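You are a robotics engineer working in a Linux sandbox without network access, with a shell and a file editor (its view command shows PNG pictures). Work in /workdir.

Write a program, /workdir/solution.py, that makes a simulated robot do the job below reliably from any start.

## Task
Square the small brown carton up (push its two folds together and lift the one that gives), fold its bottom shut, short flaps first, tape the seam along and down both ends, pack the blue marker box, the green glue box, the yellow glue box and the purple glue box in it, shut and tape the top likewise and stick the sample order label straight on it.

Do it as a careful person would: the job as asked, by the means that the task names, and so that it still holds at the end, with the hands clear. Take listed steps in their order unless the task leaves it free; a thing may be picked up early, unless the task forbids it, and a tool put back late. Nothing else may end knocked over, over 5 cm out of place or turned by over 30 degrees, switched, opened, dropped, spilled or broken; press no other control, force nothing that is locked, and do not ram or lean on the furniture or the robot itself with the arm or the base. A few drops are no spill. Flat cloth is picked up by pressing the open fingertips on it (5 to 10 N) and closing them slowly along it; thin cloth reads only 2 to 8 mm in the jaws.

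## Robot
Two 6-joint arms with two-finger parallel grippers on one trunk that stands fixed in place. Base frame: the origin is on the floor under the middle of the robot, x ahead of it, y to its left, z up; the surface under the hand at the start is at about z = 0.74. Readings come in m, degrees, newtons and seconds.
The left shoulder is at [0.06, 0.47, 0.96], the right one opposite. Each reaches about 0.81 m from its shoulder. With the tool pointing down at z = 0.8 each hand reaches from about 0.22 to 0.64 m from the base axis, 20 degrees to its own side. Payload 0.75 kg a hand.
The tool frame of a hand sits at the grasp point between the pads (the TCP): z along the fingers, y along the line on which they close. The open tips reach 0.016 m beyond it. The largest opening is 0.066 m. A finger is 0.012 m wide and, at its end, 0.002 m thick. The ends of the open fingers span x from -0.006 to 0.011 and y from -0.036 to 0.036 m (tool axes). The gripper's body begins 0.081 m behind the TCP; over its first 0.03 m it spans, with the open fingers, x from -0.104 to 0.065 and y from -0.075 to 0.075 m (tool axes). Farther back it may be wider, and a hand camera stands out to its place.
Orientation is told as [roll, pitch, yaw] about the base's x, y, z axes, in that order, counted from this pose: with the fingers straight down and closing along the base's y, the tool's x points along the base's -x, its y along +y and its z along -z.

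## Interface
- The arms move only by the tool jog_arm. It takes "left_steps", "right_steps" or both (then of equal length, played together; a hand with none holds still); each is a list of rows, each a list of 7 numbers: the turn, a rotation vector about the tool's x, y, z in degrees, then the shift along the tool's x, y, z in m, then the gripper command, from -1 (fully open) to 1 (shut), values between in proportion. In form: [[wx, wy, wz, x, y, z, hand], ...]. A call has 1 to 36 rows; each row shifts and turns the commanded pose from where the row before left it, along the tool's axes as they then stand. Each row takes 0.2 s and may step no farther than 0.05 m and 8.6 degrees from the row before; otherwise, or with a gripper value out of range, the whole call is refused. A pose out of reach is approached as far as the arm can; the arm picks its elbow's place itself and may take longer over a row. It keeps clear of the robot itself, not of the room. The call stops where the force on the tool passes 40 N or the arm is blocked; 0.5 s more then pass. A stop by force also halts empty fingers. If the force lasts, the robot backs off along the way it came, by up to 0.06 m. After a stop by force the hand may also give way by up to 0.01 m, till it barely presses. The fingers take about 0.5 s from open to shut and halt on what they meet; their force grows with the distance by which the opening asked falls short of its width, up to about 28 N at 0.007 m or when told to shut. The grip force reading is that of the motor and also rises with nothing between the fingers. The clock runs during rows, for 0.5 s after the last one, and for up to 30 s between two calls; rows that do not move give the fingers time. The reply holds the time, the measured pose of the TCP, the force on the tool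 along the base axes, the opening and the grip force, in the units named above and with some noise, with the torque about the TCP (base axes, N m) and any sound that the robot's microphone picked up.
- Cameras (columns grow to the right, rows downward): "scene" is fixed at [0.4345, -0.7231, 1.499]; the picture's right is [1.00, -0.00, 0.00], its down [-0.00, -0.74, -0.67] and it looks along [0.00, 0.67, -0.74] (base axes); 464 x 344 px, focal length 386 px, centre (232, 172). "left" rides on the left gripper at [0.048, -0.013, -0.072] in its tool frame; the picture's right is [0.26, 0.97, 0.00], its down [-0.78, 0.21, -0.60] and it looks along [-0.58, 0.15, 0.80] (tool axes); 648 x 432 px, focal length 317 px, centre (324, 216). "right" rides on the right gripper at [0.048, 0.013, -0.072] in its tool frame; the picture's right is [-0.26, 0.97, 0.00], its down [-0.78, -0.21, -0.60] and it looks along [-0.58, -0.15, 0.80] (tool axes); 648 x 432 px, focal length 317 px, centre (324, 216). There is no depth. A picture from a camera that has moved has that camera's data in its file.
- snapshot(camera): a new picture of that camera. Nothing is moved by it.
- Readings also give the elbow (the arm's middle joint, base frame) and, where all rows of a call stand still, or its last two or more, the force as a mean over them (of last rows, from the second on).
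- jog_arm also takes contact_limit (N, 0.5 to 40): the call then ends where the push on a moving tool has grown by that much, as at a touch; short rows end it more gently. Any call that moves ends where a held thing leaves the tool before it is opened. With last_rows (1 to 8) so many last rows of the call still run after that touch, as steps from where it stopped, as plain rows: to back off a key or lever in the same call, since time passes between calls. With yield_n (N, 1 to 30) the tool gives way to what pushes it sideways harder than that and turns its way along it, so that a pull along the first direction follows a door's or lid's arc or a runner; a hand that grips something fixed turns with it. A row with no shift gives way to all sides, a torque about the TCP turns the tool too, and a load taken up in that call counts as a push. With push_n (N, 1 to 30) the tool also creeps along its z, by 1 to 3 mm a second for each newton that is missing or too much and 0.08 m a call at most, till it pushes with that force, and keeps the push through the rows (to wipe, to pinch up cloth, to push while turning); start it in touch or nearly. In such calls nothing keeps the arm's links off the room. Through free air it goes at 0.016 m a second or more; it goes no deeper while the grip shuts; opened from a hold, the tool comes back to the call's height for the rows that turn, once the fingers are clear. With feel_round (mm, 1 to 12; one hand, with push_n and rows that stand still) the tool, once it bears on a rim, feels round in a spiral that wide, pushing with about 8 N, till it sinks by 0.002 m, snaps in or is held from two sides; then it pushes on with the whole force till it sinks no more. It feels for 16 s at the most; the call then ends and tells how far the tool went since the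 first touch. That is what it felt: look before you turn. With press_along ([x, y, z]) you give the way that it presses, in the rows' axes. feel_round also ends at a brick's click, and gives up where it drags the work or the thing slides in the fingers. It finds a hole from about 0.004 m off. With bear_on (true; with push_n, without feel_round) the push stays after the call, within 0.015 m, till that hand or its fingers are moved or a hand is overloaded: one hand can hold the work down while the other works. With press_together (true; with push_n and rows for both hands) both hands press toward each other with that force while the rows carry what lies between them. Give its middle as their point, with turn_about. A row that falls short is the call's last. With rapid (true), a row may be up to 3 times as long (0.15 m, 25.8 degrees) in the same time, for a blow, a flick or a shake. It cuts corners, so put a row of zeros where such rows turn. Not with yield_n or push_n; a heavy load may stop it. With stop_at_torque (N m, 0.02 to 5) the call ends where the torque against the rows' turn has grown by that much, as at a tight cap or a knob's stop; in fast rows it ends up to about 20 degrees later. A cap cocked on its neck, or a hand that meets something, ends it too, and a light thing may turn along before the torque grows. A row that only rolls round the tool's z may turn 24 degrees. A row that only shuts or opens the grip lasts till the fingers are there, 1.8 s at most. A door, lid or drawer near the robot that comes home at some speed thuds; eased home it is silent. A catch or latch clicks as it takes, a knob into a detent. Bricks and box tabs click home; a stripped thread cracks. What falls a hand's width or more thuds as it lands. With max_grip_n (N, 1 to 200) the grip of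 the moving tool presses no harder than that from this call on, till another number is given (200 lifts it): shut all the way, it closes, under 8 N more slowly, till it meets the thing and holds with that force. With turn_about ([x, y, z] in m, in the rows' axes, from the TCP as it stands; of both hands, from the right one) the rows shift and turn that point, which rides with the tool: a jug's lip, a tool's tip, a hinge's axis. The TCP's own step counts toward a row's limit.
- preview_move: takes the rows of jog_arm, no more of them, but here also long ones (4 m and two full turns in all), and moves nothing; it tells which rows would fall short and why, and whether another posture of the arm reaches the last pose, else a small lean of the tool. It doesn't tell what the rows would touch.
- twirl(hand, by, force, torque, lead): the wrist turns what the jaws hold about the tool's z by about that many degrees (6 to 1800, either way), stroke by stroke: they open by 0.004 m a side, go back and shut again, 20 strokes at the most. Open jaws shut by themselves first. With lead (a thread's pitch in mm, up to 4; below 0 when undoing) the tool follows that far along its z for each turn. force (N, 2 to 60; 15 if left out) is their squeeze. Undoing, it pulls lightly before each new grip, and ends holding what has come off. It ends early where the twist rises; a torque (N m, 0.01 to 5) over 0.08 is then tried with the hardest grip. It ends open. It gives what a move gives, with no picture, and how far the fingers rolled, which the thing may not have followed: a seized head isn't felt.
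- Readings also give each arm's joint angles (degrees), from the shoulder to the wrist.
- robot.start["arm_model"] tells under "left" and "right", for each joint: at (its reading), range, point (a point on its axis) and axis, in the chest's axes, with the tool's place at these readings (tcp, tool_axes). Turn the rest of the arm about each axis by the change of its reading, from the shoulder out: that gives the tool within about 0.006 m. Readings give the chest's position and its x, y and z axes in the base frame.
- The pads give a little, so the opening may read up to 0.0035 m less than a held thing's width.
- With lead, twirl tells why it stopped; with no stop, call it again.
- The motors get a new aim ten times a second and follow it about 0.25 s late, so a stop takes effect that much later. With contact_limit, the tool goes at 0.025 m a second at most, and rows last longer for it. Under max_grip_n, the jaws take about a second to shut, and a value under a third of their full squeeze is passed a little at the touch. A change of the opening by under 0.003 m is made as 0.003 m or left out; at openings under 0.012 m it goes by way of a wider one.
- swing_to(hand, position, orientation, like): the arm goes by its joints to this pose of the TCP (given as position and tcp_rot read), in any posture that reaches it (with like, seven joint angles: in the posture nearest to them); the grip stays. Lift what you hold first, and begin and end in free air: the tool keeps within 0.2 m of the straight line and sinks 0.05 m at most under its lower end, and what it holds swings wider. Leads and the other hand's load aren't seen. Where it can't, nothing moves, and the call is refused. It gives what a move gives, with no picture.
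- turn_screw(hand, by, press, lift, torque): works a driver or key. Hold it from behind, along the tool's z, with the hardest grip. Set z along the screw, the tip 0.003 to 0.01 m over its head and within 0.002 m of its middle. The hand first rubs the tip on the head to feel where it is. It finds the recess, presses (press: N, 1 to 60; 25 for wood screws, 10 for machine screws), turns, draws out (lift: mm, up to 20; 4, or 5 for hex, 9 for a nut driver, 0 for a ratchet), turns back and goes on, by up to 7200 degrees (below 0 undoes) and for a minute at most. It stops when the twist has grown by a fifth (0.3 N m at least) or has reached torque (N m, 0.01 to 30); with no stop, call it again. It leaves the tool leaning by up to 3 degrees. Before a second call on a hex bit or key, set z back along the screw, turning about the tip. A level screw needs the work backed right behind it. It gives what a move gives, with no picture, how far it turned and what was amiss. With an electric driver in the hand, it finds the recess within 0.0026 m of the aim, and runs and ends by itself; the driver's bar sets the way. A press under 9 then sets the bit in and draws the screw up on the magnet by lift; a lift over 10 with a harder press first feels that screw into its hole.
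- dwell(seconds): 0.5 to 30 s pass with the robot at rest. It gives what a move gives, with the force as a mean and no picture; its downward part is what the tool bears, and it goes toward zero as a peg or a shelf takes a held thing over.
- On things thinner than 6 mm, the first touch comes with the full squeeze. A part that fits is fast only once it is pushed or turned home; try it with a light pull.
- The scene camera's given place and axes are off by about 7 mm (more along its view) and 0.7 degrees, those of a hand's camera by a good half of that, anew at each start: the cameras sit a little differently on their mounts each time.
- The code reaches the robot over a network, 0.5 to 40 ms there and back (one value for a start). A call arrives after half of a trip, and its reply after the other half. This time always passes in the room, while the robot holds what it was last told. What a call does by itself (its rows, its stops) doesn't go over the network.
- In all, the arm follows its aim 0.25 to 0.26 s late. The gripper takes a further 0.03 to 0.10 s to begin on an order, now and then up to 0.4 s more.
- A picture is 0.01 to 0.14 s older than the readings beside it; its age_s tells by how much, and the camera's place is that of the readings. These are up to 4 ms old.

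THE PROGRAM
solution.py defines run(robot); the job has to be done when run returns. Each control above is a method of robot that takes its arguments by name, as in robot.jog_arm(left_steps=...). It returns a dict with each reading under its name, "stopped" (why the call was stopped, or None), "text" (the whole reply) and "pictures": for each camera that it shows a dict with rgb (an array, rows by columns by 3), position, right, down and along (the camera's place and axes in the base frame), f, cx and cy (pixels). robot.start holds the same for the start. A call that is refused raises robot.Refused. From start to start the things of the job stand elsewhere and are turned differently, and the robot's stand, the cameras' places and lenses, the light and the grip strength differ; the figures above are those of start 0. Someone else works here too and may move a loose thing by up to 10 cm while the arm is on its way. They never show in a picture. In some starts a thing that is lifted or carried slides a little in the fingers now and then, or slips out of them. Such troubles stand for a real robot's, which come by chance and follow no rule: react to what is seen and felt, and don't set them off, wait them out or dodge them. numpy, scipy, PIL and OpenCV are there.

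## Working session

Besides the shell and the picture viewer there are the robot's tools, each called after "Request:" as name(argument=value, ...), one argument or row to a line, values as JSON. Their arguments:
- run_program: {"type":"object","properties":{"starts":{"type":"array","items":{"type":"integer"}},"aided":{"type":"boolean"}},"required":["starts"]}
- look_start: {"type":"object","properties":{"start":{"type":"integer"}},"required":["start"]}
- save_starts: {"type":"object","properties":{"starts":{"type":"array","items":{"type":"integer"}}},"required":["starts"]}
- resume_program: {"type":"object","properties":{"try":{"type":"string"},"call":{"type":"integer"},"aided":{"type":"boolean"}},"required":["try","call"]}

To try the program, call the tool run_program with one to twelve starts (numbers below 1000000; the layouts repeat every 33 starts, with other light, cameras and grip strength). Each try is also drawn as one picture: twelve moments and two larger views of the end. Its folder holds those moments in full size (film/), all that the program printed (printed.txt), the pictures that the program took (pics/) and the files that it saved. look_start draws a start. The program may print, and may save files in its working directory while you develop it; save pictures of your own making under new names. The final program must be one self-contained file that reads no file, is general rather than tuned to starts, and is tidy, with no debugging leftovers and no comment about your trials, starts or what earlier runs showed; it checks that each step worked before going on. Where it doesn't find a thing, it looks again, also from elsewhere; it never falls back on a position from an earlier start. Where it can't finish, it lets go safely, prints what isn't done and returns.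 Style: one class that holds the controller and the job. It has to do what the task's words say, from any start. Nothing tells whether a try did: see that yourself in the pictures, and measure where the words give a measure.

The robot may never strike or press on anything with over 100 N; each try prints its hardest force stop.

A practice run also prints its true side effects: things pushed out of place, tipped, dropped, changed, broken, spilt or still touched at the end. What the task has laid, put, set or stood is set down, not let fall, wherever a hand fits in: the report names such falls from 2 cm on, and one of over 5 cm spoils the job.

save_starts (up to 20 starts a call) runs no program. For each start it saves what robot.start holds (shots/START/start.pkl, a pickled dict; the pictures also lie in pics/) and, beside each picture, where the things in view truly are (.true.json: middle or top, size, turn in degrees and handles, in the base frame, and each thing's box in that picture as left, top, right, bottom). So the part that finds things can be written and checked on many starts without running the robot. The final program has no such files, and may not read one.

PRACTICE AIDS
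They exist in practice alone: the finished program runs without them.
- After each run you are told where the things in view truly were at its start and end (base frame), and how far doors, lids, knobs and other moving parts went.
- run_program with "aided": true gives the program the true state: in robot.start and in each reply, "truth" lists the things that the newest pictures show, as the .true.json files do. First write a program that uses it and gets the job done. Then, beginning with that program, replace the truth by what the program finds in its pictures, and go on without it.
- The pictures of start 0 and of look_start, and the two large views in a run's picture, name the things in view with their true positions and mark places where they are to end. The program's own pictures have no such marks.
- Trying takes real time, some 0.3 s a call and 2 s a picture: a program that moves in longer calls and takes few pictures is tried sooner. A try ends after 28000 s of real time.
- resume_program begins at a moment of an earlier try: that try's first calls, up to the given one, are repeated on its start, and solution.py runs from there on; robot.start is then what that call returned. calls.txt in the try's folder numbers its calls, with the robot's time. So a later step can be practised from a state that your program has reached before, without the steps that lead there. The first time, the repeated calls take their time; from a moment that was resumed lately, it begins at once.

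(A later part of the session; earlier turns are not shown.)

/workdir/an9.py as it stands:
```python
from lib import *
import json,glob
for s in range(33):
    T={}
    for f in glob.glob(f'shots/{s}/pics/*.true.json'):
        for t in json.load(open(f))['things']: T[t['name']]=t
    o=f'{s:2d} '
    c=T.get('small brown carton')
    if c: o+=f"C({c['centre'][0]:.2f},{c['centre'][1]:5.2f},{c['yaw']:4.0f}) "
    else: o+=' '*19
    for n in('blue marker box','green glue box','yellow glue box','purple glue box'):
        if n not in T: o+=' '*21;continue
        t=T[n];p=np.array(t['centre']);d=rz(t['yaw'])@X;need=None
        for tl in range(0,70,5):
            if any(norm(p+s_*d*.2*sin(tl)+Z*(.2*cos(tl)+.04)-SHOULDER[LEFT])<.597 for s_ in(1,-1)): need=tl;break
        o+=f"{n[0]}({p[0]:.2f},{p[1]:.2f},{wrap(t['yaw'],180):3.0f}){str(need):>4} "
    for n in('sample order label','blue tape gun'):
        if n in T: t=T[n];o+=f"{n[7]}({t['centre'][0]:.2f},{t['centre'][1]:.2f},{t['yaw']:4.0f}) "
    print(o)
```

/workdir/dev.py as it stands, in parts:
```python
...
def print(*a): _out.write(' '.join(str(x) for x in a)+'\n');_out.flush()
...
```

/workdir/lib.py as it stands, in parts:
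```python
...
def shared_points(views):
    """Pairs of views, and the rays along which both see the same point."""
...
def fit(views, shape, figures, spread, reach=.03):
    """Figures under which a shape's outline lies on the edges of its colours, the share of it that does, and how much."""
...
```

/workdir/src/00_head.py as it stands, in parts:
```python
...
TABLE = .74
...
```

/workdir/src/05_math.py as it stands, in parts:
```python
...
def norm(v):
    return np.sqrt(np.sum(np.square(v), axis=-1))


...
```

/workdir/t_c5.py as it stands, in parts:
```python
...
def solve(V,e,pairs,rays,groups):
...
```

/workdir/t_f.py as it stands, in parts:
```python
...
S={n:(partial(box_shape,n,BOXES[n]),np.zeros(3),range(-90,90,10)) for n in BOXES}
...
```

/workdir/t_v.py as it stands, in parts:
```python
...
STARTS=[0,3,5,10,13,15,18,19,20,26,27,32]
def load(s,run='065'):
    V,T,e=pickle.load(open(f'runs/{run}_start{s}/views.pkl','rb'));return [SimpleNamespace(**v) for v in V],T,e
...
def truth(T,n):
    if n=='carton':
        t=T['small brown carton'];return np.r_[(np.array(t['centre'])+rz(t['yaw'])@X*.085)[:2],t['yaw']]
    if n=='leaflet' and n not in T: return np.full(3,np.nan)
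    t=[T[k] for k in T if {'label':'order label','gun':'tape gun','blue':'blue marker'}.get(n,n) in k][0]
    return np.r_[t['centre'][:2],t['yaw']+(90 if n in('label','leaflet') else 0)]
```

```bash
cd /workdir && cat t_v.py t_f.py t_r.py dry.py sh.sh go.sh; python3 an9.py; cat shots/0/*scene*.true.json | head -c 3500; ls shots | tr '\n' ' '
```

```text
from lib import *
import pickle,glob,time,sys
np.set_printoptions(precision=2,suppress=True,linewidth=220)
STARTS=[0,3,5,10,13,15,18,19,20,26,27,32]
def load(s,run='065'):
    V,T,e=pickle.load(open(f'runs/{run}_start{s}/views.pkl','rb'));return [SimpleNamespace(**v) for v in V],T,e
def mont(ims,name,cols,sc=.5):
    ims=[cv2.resize(i,None,fx=sc,fy=sc,interpolation=cv2.INTER_AREA) for i in ims];ims+=[ims[0]*0]*(-len(ims)%cols)
    cv2.imwrite(name,np.vstack([np.hstack(ims[i:i+cols]) for i in range(0,len(ims),cols)])[:,:,::-1])
def prep(V):
    for h in HANDS:
        W=[v for v in V if v.hand==h];w=white_balance(W)
        for v in W: v.white=w;v.odds={}
    return V
def draw(v,S,bg=None):
    im=v.rgb.copy() if bg is None else np.dstack([(odds(v,bg)*100+128).astype(np.uint8)]*3)
    for c,parts in S.items():
        px=project(v,np.array(parts));w,n=outline(px,im.shape[:2])
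        for p in (w@px.reshape(-1,3))[:,:2]: cv2.circle(im,tuple(np.int32(p*16)),12,(255,0,0),-1,cv2.LINE_AA,4)
    return im
def truth(T,n):
    if n=='carton':
        t=T['small brown carton'];return np.r_[(np.array(t['centre'])+rz(t['yaw'])@X*.085)[:2],t['yaw']]
    if n=='leaflet' and n not in T: return np.full(3,np.nan)
    t=[T[k] for k in T if {'label':'order label','gun':'tape gun','blue':'blue marker'}.get(n,n) in k][0]
    return np.r_[t['centre'][:2],t['yaw']+(90 if n in('label','leaflet') else 0)]
from t_v import *
S={n:(partial(box_shape,n,BOXES[n]),np.zeros(3),range(-90,90,10)) for n in BOXES}
S.update(label=(label_shape,np.zeros(3),range(-90,90,10)),gun=(lambda f:gun_parts(gun_pose(f)),np.zeros(3),range(-90,90,10)),leaflet=(leaflet_shape,np.zeros(3),range(-30,31,10)),carton=(partial(carton_shape,'lying'),np.r_[0,0,0,2,0,0,0,0.],range(-170,0,10)))
if __name__=='__main__':
  for s in [int(a) for a in sys.argv[1:]] or STARTS:
    V,T,e=load(s);prep(V);t0=time.time();o=f'{s:2d} '
    m=overhead(V,'table',TABLE)>.2;xs=GRID[:,0,0][m[:,30:260].mean(1)>.2];ys=GRID[0,:,1][m[(GRID[:,0,0]>xs[0])&(GRID[:,0,0]<.7)].mean(0)>.25];o+='%.3f %.2f %.2f %.2f'%(xs[0],xs[-1],ys[0],ys[-1])
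    allowed=(GRID[...,0]>xs[0])&(GRID[...,1]>ys[0])&(GRID[...,1]<ys[-1])
    for n,(shape,f,yaws) in S.items():
        f=search(V,shape,f,yaws,allowed&((GRID[...,0]<.8) if n!='leaflet' else GRID[...,0]>.6));r=fit(V,shape,f,np.r_[.05,.05,20,[.01]*(len(f)-3)],.08 if n=='leaflet' else .03);d=r.figures[:3]-truth(T,n)
        o+=f'|{n[:2]} {d[0]*1e3:4.1f} {d[1]*1e3:4.1f} {wrap(d[2],180):4.1f} {r.share:.2f}' if np.isfinite(d[0]) else f'|{r.figures} {r.share:.2f}'
    print(o,'%.0fs'%(time.time()-t0))
from t_v import *
import lib
for s in STARTS:
    V,T,e=load(s);prep(V)
    for v in V: v.pose=camera_pose(v,arm_model(v.hand))
    A=calibration(V)
    for v in V: v.pose=camera_pose(v,A[v.hand])
    pickle.dump((V,T,A),open(f'/tmp/cal{s}.pkl','wb'))
"""dry.py RUN:CALL : runs solution.py against a kinematic stand-in, with the truth frozen as at that call"""
import sys,pickle,glob,os,numpy as np
r,n=sys.argv[1].split(':');d=glob.glob(f'/workdir/runs/{r}*')[0]
log=[e for e in pickle.load(open(d+'/log.pkl','rb'))[0] if e['n']<=int(n)]
os.makedirs('/tmp/dry',exist_ok=True);os.chdir('/tmp/dry')
S={};exec(compile(open('/workdir/solution.py').read(),'solution.py','exec'),S)
T={}
for f in glob.glob('/workdir/shots/%s/pics/*.true.json'%d.split('start')[-1]):
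    for t in __import__('json').load(open(f))['things']: T[t['name']]=t
T.update((S['STATE'] or {}).get('T',{}))
for e in log:
    for t in e['r'].get('truth',[]): T[t['name']]=t
T.setdefault('blue tape gun',dict(name='blue tape gun',centre=[.55,-.5,.769],yaw=0,handles=[[.455,-.517,.769]]))
class R:
    Refused=Exception
    start=dict(log[-1]['r'],truth=list(T.values()),stopped=None)
    def rep(s,**k):
        c=S['CC'];o=dict(s.start)
        for h in S['HANDS']:
            q=c.goal[h]-c.zero[h];M=S['forward'](h,q)
            o[h+'_position']=M[:3,3];o[h+'_tcp_rot']=S['Rotation'].from_matrix(M[:3,:3]@S['TOOL_DOWN']).as_euler('xyz',degrees=True);o[h+'_joint angles']=np.insert(q,2,0)
        return o
    jog_arm=swing_to=dwell=rep
    def snapshot(s,camera): return dict(s.rep(),pictures={camera:dict(rgb=np.zeros((4,4,3),np.uint8))})
j=S['job']
def job(c): S['CC']=c;j(c)
S['job']=job;S['run'](R())
t=open('out.txt').read()
print(t[t.index('Traceback'):] if 'Traceback' in t else t[-700:] if 'Trouble' in t else 'dry ok')
if 'Trouble' in t or 'Error' in t: print('last:',[l[:80] for l in t.split('\n') if l.startswith('[')][-1:])
#!/bin/bash
# sh.sh [cols scale pattern] : print + montage of latest run
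D=$(ls -d /workdir/runs/* | sort -V | tail -1); echo $D; cat $D/out.txt
cd /workdir; python3 mont.py v/a.png ${1:-4} ${2:-0.75} $(find $D -name "x*${3}*.png" | sort)
#!/bin/bash
cd /workdir; python3 mk.py ex/$1.py $2 && python3 dry.py $2
 0 C(0.32,-0.04, -93) b(0.56,0.23, 36)   0 g(0.30,0.33, 77)   0 y(0.40,0.19,-17)   0 p(0.44,0.33, -5)   0 o(0.51,-0.39, -82) 
 1 C(0.38,-0.06, -62) b(0.48,0.23,  1)   0 g(0.53,0.13, -4)   0 y(0.32,0.14, 34)   0 p(0.27,0.33,-35)   0 o(0.52,-0.43, -94) 
 2 C(0.33, 0.07, -77) b(0.55,0.36,-89)   0 g(0.43,0.45,-89)   0 y(0.38,0.30, -9)   0 p(0.31,0.49, -6)   0 o(0.38,-0.29, -98) 
 3 C(0.33,-0.04, -75) b(0.47,0.41, 49)   0 g(0.58,0.00, 27)None y(0.27,0.21, 21)   0 p(0.28,0.36, 49)   0 o(0.48,-0.38, -81) 
 4                    b(0.54,0.17, 76)   0 g(0.38,0.21,-44)   0 y(0.25,0.18, 62)   0 p(0.36,0.35, 30)   0 o(0.41,-0.39, -80) 
 5                    b(0.62,0.38,-80)   0 g(0.55,0.03,-62)  25 y(0.32,0.30, 77)   0 p(0.27,0.46, 16)   0 o(0.39,-0.28, -86) 
 6 C(0.31,-0.01, -79) b(0.54,0.17,-84)   0 g(0.48,0.43, 70)   0 y(0.33,0.20,-54)   0 p(0.31,0.34,-74)   0 o(0.44,-0.35, -83) 
 7 C(0.38, 0.12, -90) b(0.52,0.30,-13)   0 g(0.53,0.50, -8)   0 y(0.35,0.32,-32)   0 p(0.38,0.45, 72)   0 o(0.47,-0.26, -90) 
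 8 C(0.48, 0.07, -90) b(0.57,0.28, -1)   0 g(0.54,0.40, 59)   0 y(0.34,0.27,-48)   0 p(0.35,0.45, 67)   0 o(0.57,-0.31, -90) 
 9 C(0.38, 0.07, -90) b(0.52,0.25, 11)   0 g(0.56,0.35,  7)   0 y(0.23,0.34, 79)   0 p(0.38,0.40,  3)   0 o(0.47,-0.31, -90) 
10 C(0.51,-0.01, -90) b(0.58,0.21, 23)   0 g(0.38,0.30,-11)   0 y(0.36,0.18, 53)   0 p(0.32,-0.04,-84)   0 o(0.48,-0.38,-103) 
11 C(0.45, 0.02, -76) b(0.48,0.22, 28)   0 g(0.40,0.38, 55)   0 y(0.31,0.23,-27)   0 p(0.58,0.46,-32)   0 o(0.52,-0.33, -96) 
12 C(0.48, 0.03, -90) b(0.48,0.42, 32)   0 g(0.66,0.23,-87)  50 y(0.47,0.23, 70)   0 p(0.33,0.34,-61)   0 o(0.57,-0.36, -90) 
13 C(0.48, 0.07, -90) b(0.53,0.26,-21)   0 g(0.65,0.40, 89)   0 y(0.41,0.48,-47)   0 p(0.54,0.45,-77)   0 o(0.57,-0.31, -90) 
14 C(0.34,-0.06, -99) b(0.54,0.09, 76)  20 g(0.32,0.30,-16)   0 y(0.31,0.15,-23)   0 p(0.53,0.34,-82)   0 o(0.50,-0.38, -84) 
15 C(0.41, 0.04, -75) b(0.64,0.13,-18)  25 g(0.69,0.39, 13)  15 y(0.39,0.25,-76)   0 p(0.49,0.46,-69)   0 o(0.63,-0.34, -66) 
16 C(0.39, 0.01, -86) b(0.51,0.25, 17)   0 g(0.46,0.40,-76)   0 y(0.35,0.19,  1)   0 p(0.25,0.35, 68)   0 o(0.45,-0.39, -77) 
17 C(0.48, 0.03, -90) b(0.67,0.21,-71)  35 g(0.52,0.35,-73)   0 y(0.65,0.37, 76)   0 p(0.39,0.36,-45)   0 o(0.57,-0.36, -90) 
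18 C(0.46,-0.09,-108) b(0.49,0.14,-14)   0 g(0.50,0.26,  5)   0 y(0.33,0.15, 62)   0 p(0.33,0.30, 59)   0 o(0.59,-0.38,-125) 
19 C(0.50, 0.06, -90) b(0.60,0.36,-74)   0 g(0.49,0.50, 82)   0 y(0.52,0.24,  3)   0 p(0.46,0.32,  6)   0 o(0.69,-0.28, -75) 
20 C(0.38, 0.11, -89) b(0.53,0.31,-22)   0 g(0.51,0.43,-23)   0 y(0.48,0.54,-37)   0 p(0.29,0.34, 33)   0 o(0.36,-0.25, -93) 
21 C(0.38,-0.03, -90) b(0.55,0.14, 23)   0 g(0.47,0.36,-11)   0 y(0.29,0.21,-56)   0 p(0.28,0.33,-12)   0 o(0.47,-0.41, -90) 
22 C(0.38, 0.12, -90) b(0.54,0.32, 88)   0 g(0.47,0.52,-72)   0 y(0.44,0.33,-37)   0 p(0.24,0.46,-61)   0 o(0.47,-0.26, -90) 
23 C(0.47,-0.03,-102) b(0.49,0.22,-41)   0 g(0.49,0.46, 14)   0 y(0.32,0.19, 57)   0 p(0.35,0.38, 86)   0 o(0.62,-0.34,-103) 
24 C(0.36,-0.01, -78) b(0.41,0.41, 31)   0 g(0.60,0.20,-88)  10 y(0.34,0.20, 84)   0 p(0.24,0.26, 62)   0 o(0.51,-0.34, -79) 
25 C(0.33,-0.02, -84) b(0.56,0.13, -2)   5 g(0.57,0.33, 41)   0 y(0.42,0.23,-90)   0 p(0.37,0.36,-50)   0 o(0.54,-0.38,-114) 
26 C(0.48,-0.05, -84) b(0.68,0.21,-24)  25 g(0.72,0.33, 36)  40 y(0.54,0.17, 86)   0 p(0.56,0.35, -4)   0 o(0.64,-0.39, -79) 
27                    b(0.43,0.39,-24)   0 g(0.55,0.19, 57)   0 y(0.44,0.17,-69)   0 p(0.27,0.22,  3)   0 o(0.49,-0.40, -92) 
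28 C(0.35, 0.03, -85) b(0.60,0.27, 49)   0 g(0.58,0.12, 89)  20 y(0.41,0.27, 19)   0 p(0.48,0.43, 58)   0 o(0.37,-0.33,-104) 
29 C(0.33, 0.06, -96) b(0.45,0.27, -3)   0 g(0.48,0.41,-78)   0 y(0.25,0.27, 74)   0 p(0.36,0.40, 13)   0 o(0.51,-0.29, -80) 
30 C(0.43, 0.03, -90) b(0.51,0.43, 20)   0 g(0.30,0.27, 68)   0 y(0.44,0.22,-54)   0 p(0.32,0.39,-31)   0 o(0.53,-0.36, -90) 
31 C(0.38, 0.03, -90) b(0.55,0.20,  2)   0 g(0.54,0.28,  7)   0 y(0.31,0.23,  0)   0 p(0.42,0.35, 71)   0 o(0.47,-0.36, -90) 
32 C(0.47, 0.05,-123) b(0.56,0.26, -4)   0 g(0.54,0.35, 33)   0 y(0.32,0.27,-43)   0 p(0.41,0.47, 44)   0 o(0.56,-0.29, -91) 
0 1 10 11 12 13 14 15 16 17 18 19 2 20 21 22 23 24 25 26 27 28 29 3 30 31 32 4 5 6 7 8 9 cat: 'shots/0/*scene*.true.json': No such file or directory
```

```bash
cd /workdir && ls shots/0 shots/0/pics; cat an9.py; python3 - <<'E'
import json,glob
for f in glob.glob('shots/0/pics/*.true.json')[:1]:
    d=json.load(open(f));print(d.keys())
    for t in d['things']: print(t)
E
ls start0/pics; ls runs | tail -15; ls runs/065_start0
```

```text
shots/0:
pics
start.pkl

shots/0/pics:
000_left.json
000_left.png
000_left.true.json
000_right.json
000_right.png
000_right.true.json
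000_scene.json
000_scene.png
000_scene.true.json
from lib import *
import json,glob
for s in range(33):
    T={}
    for f in glob.glob(f'shots/{s}/pics/*.true.json'):
        for t in json.load(open(f))['things']: T[t['name']]=t
    o=f'{s:2d} '
    c=T.get('small brown carton')
    if c: o+=f"C({c['centre'][0]:.2f},{c['centre'][1]:5.2f},{c['yaw']:4.0f}) "
    else: o+=' '*19
    for n in('blue marker box','green glue box','yellow glue box','purple glue box'):
        if n not in T: o+=' '*21;continue
        t=T[n];p=np.array(t['centre']);d=rz(t['yaw'])@X;need=None
        for tl in range(0,70,5):
            if any(norm(p+s_*d*.2*sin(tl)+Z*(.2*cos(tl)+.04)-SHOULDER[LEFT])<.597 for s_ in(1,-1)): need=tl;break
        o+=f"{n[0]}({p[0]:.2f},{p[1]:.2f},{wrap(t['yaw'],180):3.0f}){str(need):>4} "
    for n in('sample order label','blue tape gun'):
        if n in T: t=T[n];o+=f"{n[7]}({t['centre'][0]:.2f},{t['centre'][1]:.2f},{t['yaw']:4.0f}) "
    print(o)
dict_keys(['time_s', 'things'])
{'name': 'small brown carton', 'centre': [0.323, -0.036, 0.742], 'size': [0.24, 0.101, 0.004], 'yaw': -93.0, 'tilt': 0, 'foot_top_z': [0.74, 0.743]}
{'name': 'blue marker box', 'centre': [0.556, 0.23, 0.76], 'size': [0.14, 0.04, 0.04], 'yaw': 36.0, 'tilt': 0, 'foot_top_z': [0.74, 0.78], 'box': [247, 86, 291, 119]}
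{'name': 'small brown carton inside', 'top': [0.278, -0.034, 0.828], 'size': [0.228, 0.158], 'yaw': -93.0}
{'name': 'green glue box', 'centre': [0.3, 0.333, 0.761], 'size': [0.102, 0.042, 0.042], 'yaw': 77.0, 'tilt': 0, 'foot_top_z': [0.74, 0.782], 'box': [177, 68, 199, 98]}
{'name': 'yellow glue box', 'centre': [0.402, 0.186, 0.754], 'size': [0.11, 0.053, 0.028], 'yaw': -17.0, 'tilt': 0, 'foot_top_z': [0.74, 0.768], 'box': [198, 101, 239, 126]}
{'name': 'purple glue box', 'centre': [0.444, 0.334, 0.754], 'size': [0.11, 0.053, 0.028], 'yaw': -5.0, 'tilt': 0, 'foot_top_z': [0.74, 0.768], 'box': [215, 75, 250, 93]}
{'name': 'sample order label', 'centre': [0.513, -0.393, 0.815], 'size': [0.076, 0.114, 0.0], 'yaw': -82.0, 'tilt': 0, 'foot_top_z': [0.814, 0.816], 'box': [238, 263, 305, 309]}
{'name': 'small brown carton back wall', 'centre': [0.314, -0.206, 0.752], 'moves': 'turns', 'axis': [-1.0, 0.05, 0.0], 'pivot': [0.308, -0.326, 0.75], 'now': 178.0, 'shut_open': [90.0, 0.0], 'box': [146, 182, 205, 271]}
{'name': 'small brown carton left wall', 'centre': [0.324, -0.001, 0.749], 'moves': 'turns', 'axis': [-1.0, 0.05, 0.0], 'pivot': [0.32, -0.086, 0.75], 'now': 2.0, 'shut_open': [90.0, 0.0], 'box': [166, 138, 209, 183]}
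{'name': 'small brown carton back top flap', 'centre': [0.408, -0.211, 0.752], 'handles': [[0.443, -0.212, 0.752]], 'moves': 'turns', 'axis': [0.05, 1.0, 0.0], 'pivot': [0.365, -0.209, 0.752], 'now': 0.0, 'shut_open': [90.0, 0.0], 'box': [194, 184, 238, 271]}
{'name': 'small brown carton front top flap', 'centre': [0.416, -0.041, 0.742], 'handles': [[0.451, -0.043, 0.742]], 'moves': 'turns', 'axis': [-0.05, -1.0, 0.0], 'pivot': [0.373, -0.039, 0.742], 'now': 0.0, 'shut_open': [90.0, 0.0], 'box': [205, 141, 240, 200]}
{'name': 'small brown carton left top flap', 'centre': [0.414, -0.006, 0.749], 'handles': [[0.449, -0.007, 0.749]], 'moves': 'turns', 'axis': [0.05, 1.0, -0.03], 'pivot': [0.371, -0.004, 0.749], 'now': 0.0, 'shut_open': [90.0, 0.0], 'box': [203, 140, 239, 184]}
{'name': 'small brown carton back bottom flap', 'centre': [0.221, -0.201, 0.752], 'handles': [[0.184, -0.239, 0.752]], 'moves': 'turns', 'axis': [-0.05, -1.0, 0.0], 'pivot': [0.264, -0.204, 0.752], 'now': 0.0, 'shut_open': [90.0, 0.0], 'box': [107, 182, 164, 267]}
{'name': 'small brown carton right wall', 'centre': [0.313, -0.241, 0.745], 'moves': 'turns', 'axis': [-1.0, 0.05, 0.0], 'pivot': [0.317, -0.156, 0.743], 'now': 2.0, 'shut_open': [90.0, 0.0], 'box': [148, 269, 191, 271]}
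{'name': 'small brown carton front bottom flap', 'centre': [0.229, -0.032, 0.742], 'handles': [[0.196, 0.009, 0.742]], 'moves': 'turns', 'axis': [0.05, 1.0, 0.0], 'pivot': [0.272, -0.034, 0.742], 'now': 0.0, 'shut_open': [90.0, 0.0], 'box': [132, 139, 164, 183]}
{'name': 'small brown carton left bottom flap', 'centre': [0.235, 0.003, 0.749], 'handles': [[0.199, -0.022, 0.75]], 'moves': 'turns', 'axis': [-0.05, -1.0, 0.03], 'pivot': [0.278, 0.001, 0.749], 'now': 0.0, 'shut_open': [90.0, 0.0], 'box': [133, 138, 176, 182]}
000_left.json
000_left.png
000_right.json
000_right.png
000_scene.json
000_scene.png
062_start26
063_start26
064_start26
065_start0
065_start10
065_start13
065_start15
065_start18
065_start19
065_start20
065_start26
065_start27
065_start3
065_start32
065_start5
calls.txt
film
film.png
log.pkl
out.txt
pics
printed.txt
solution.py
views.pkl
x0001_scene_.png
x0007_left_.png
x0008_right_.png
x0010_left_.png
x0011_right_.png
x0013_left_.png
x0014_right_.png
x0016_left_.png
x0017_right_.png
x0019_left_.png
x0020_right_.png
x0022_left_.png
x0023_right_.png
x0025_left_.png
x0026_right_.png
x0028_left_.png
x0029_right_.png
x0031_left_.png
x0032_right_.png
x0034_left_.png
x0035_right_.png
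x0037_left_.png
x0038_right_.png
```

View /workdir/start0/pics/000_scene.png

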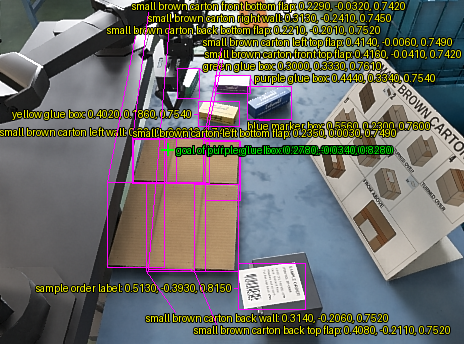

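```bash
cd /workdir && python3 mk.py lib; ls /tmp/cal*.pkl 2>/dev/null | wc -l; [ $(ls /tmp/cal*.pkl 2>/dev/null | wc -l) -lt 12 ] && python3 t_r.py
cat > t_l.py <<'E'
from t_f import *
def triangulated(views):
    pairs,rays=shared_points(views)
    T=np.array([v.pose for v in views])[pairs];d=np.einsum('nkij,nkj->nki',T[...,:3,:3],rays);o=T[...,:3,3]
    M=np.eye(3)-d[...,None]*d[...,None,:]
    p=np.linalg.solve(M.sum(1)+1e-9*np.eye(3),np.einsum('nkij,nkj->ni',M,o)[...,None])[...,0]
    miss=norm(np.einsum('nkij,nkj->nki',M,p[:,None]-o)).sum(1)
    return p[(miss<.002)&(norm(np.cross(d[:,0],d[:,1]))>.25)]
for s in STARTS:
    V,T,A=pickle.load(open(f'/tmp/cal{s}.pkl','rb'))
    p=triangulated(V);t=p[(np.abs(p[:,2]-TABLE)<.02)&(p[:,0]>.1)&(p[:,0]<1)]
    o=f'{s:2d} n {len(p)} table {len(t)} '+str(np.histogram(t[:,2]-TABLE,np.arange(-.012,.021,.002))[0])
    for n in('gun','yellow','purple','green','blue','label','carton'):
        shape,f,yaws=S[n];f=np.r_[truth(T,n),f[3:]]
        r=fit(V,shape,f,np.r_[.05,.05,20,[.01]*(len(f)-3)])
        sh=lambda g:{c:[k+g[-1]*Z for k in P] for c,P in shape(g[:-1]).items()}
        r=fit(V,sh,np.r_[r.figures,0],np.r_[.05,.05,20,[.01]*(len(f)-3),.01],.015)
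        o+=f' {n[:2]}{r.figures[-1]*1e3:5.1f}({r.doubt[-1]*1e3:.1f})'
    print(o)
E
python3 t_l.py
```

```text
12
 0 n 2045 table 179 [ 0  1  1  4  3  6  2  5  5  8 14 11 44 20 23 31] gu -0.8(0.7) ye -0.7(0.7) pu -0.9(0.8) gr -0.3(1.0) bl -0.8(0.6) la  1.0(0.6) ca -3.2(0.3)
 3 n 1186 table 177 [ 1  0  2  4 17 13  8  7 10  6 15 49 18 14  6  7] gu -2.5(0.7) ye -1.5(0.7) pu -0.7(0.9) gr -2.9(0.5) bl -3.1(1.1) la -1.0(0.6) ca -4.2(0.3)
 5 n 2545 table 238 [ 0  0  0  0  0  6 10  5 10 26 24 30 53 17 19 37] gu -1.0(0.6) ye  3.4(1.6) pu -0.5(1.3) gr  0.5(0.6) bl  1.3(1.4) la  0.7(0.4) ca -2.8(0.3)
10 n 1513 table 152 [ 2  1  0  1  0  5  4  3  5  8 12 17 20 30 25 19] gu  0.2(1.1) ye  2.2(0.6) pu  2.1(0.6) gr  2.7(0.7) bl  2.8(0.6) la  3.5(0.6) ca  0.1(0.3)
13 n 3525 table 263 [ 0  0  0  0  2  2 10  5  5 10 12 26 28 53 65 45] gu  3.9(0.6) ye  2.5(1.4) pu  3.4(1.3) gr  3.6(1.8) bl  4.0(0.6) la  5.8(0.6) ca  1.0(0.3)
15 n 2495 table 240 [ 2  1  0  6  3  4  5 13 23 12 25 42 33 24 30 15] gu -4.6(0.8) ye -0.5(0.8) pu -0.8(1.0) gr -1.6(1.0) bl -1.5(0.6) la -1.5(0.7) ca -3.7(0.3)
18 n 2055 table 246 [ 0  0  1  2  0  2  2  7 11 11 21 33 31 52 51 22] gu  1.0(0.9) ye  2.3(0.7) pu  1.8(0.8) gr  2.2(0.6) bl  2.0(0.5) la  3.2(0.7) ca -0.2(0.3)
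19 n 2488 table 327 [ 2  8  5  5  6 21 14 40 29 27 30 32 27 19 14 41] gu -6.4(0.6) ye -3.4(0.9) pu -2.3(0.9) gr -4.9(1.3) bl -5.7(1.1) la -4.7(0.7) ca -7.1(0.3)
20 n 1865 table 118 [ 0  0  0  0  1  4  4  8  6  6 15 17 10 11 15 19] gu  2.0(0.7) ye -1.3(1.9) pu  1.6(0.8) gr  0.5(1.1) bl  2.2(0.8) la  2.5(0.5) ca -1.3(0.3)
26 n 1935 table 262 [ 2  1  2  3  4 12 12 15 12 13 25 22 29 40 39 31] gu -0.9(0.8) ye  0.6(0.7) pu -0.1(0.9) gr -0.7(1.4) bl  0.4(0.7) la  1.0(0.8) ca -2.6(0.3)
27 n 3042 table 385 [ 0  2  1  7  8  6  3 11 32 21 44 56 53 58 68 13] gu -4.2(0.8) ye -0.5(0.6) pu  0.5(0.6) gr -1.0(0.7) bl  0.0(0.9) la -1.4(0.6) ca -3.5(0.3)
32 n 2113 table 163 [ 0  1  0  2  1  2  5  5  7 10 21 17 34 25 16 17] gu  1.2(0.6) ye  0.0(0.9) pu  0.4(1.2) gr  1.5(1.0) bl  1.5(0.6) la  3.1(0.5) ca -1.0(0.2)
```

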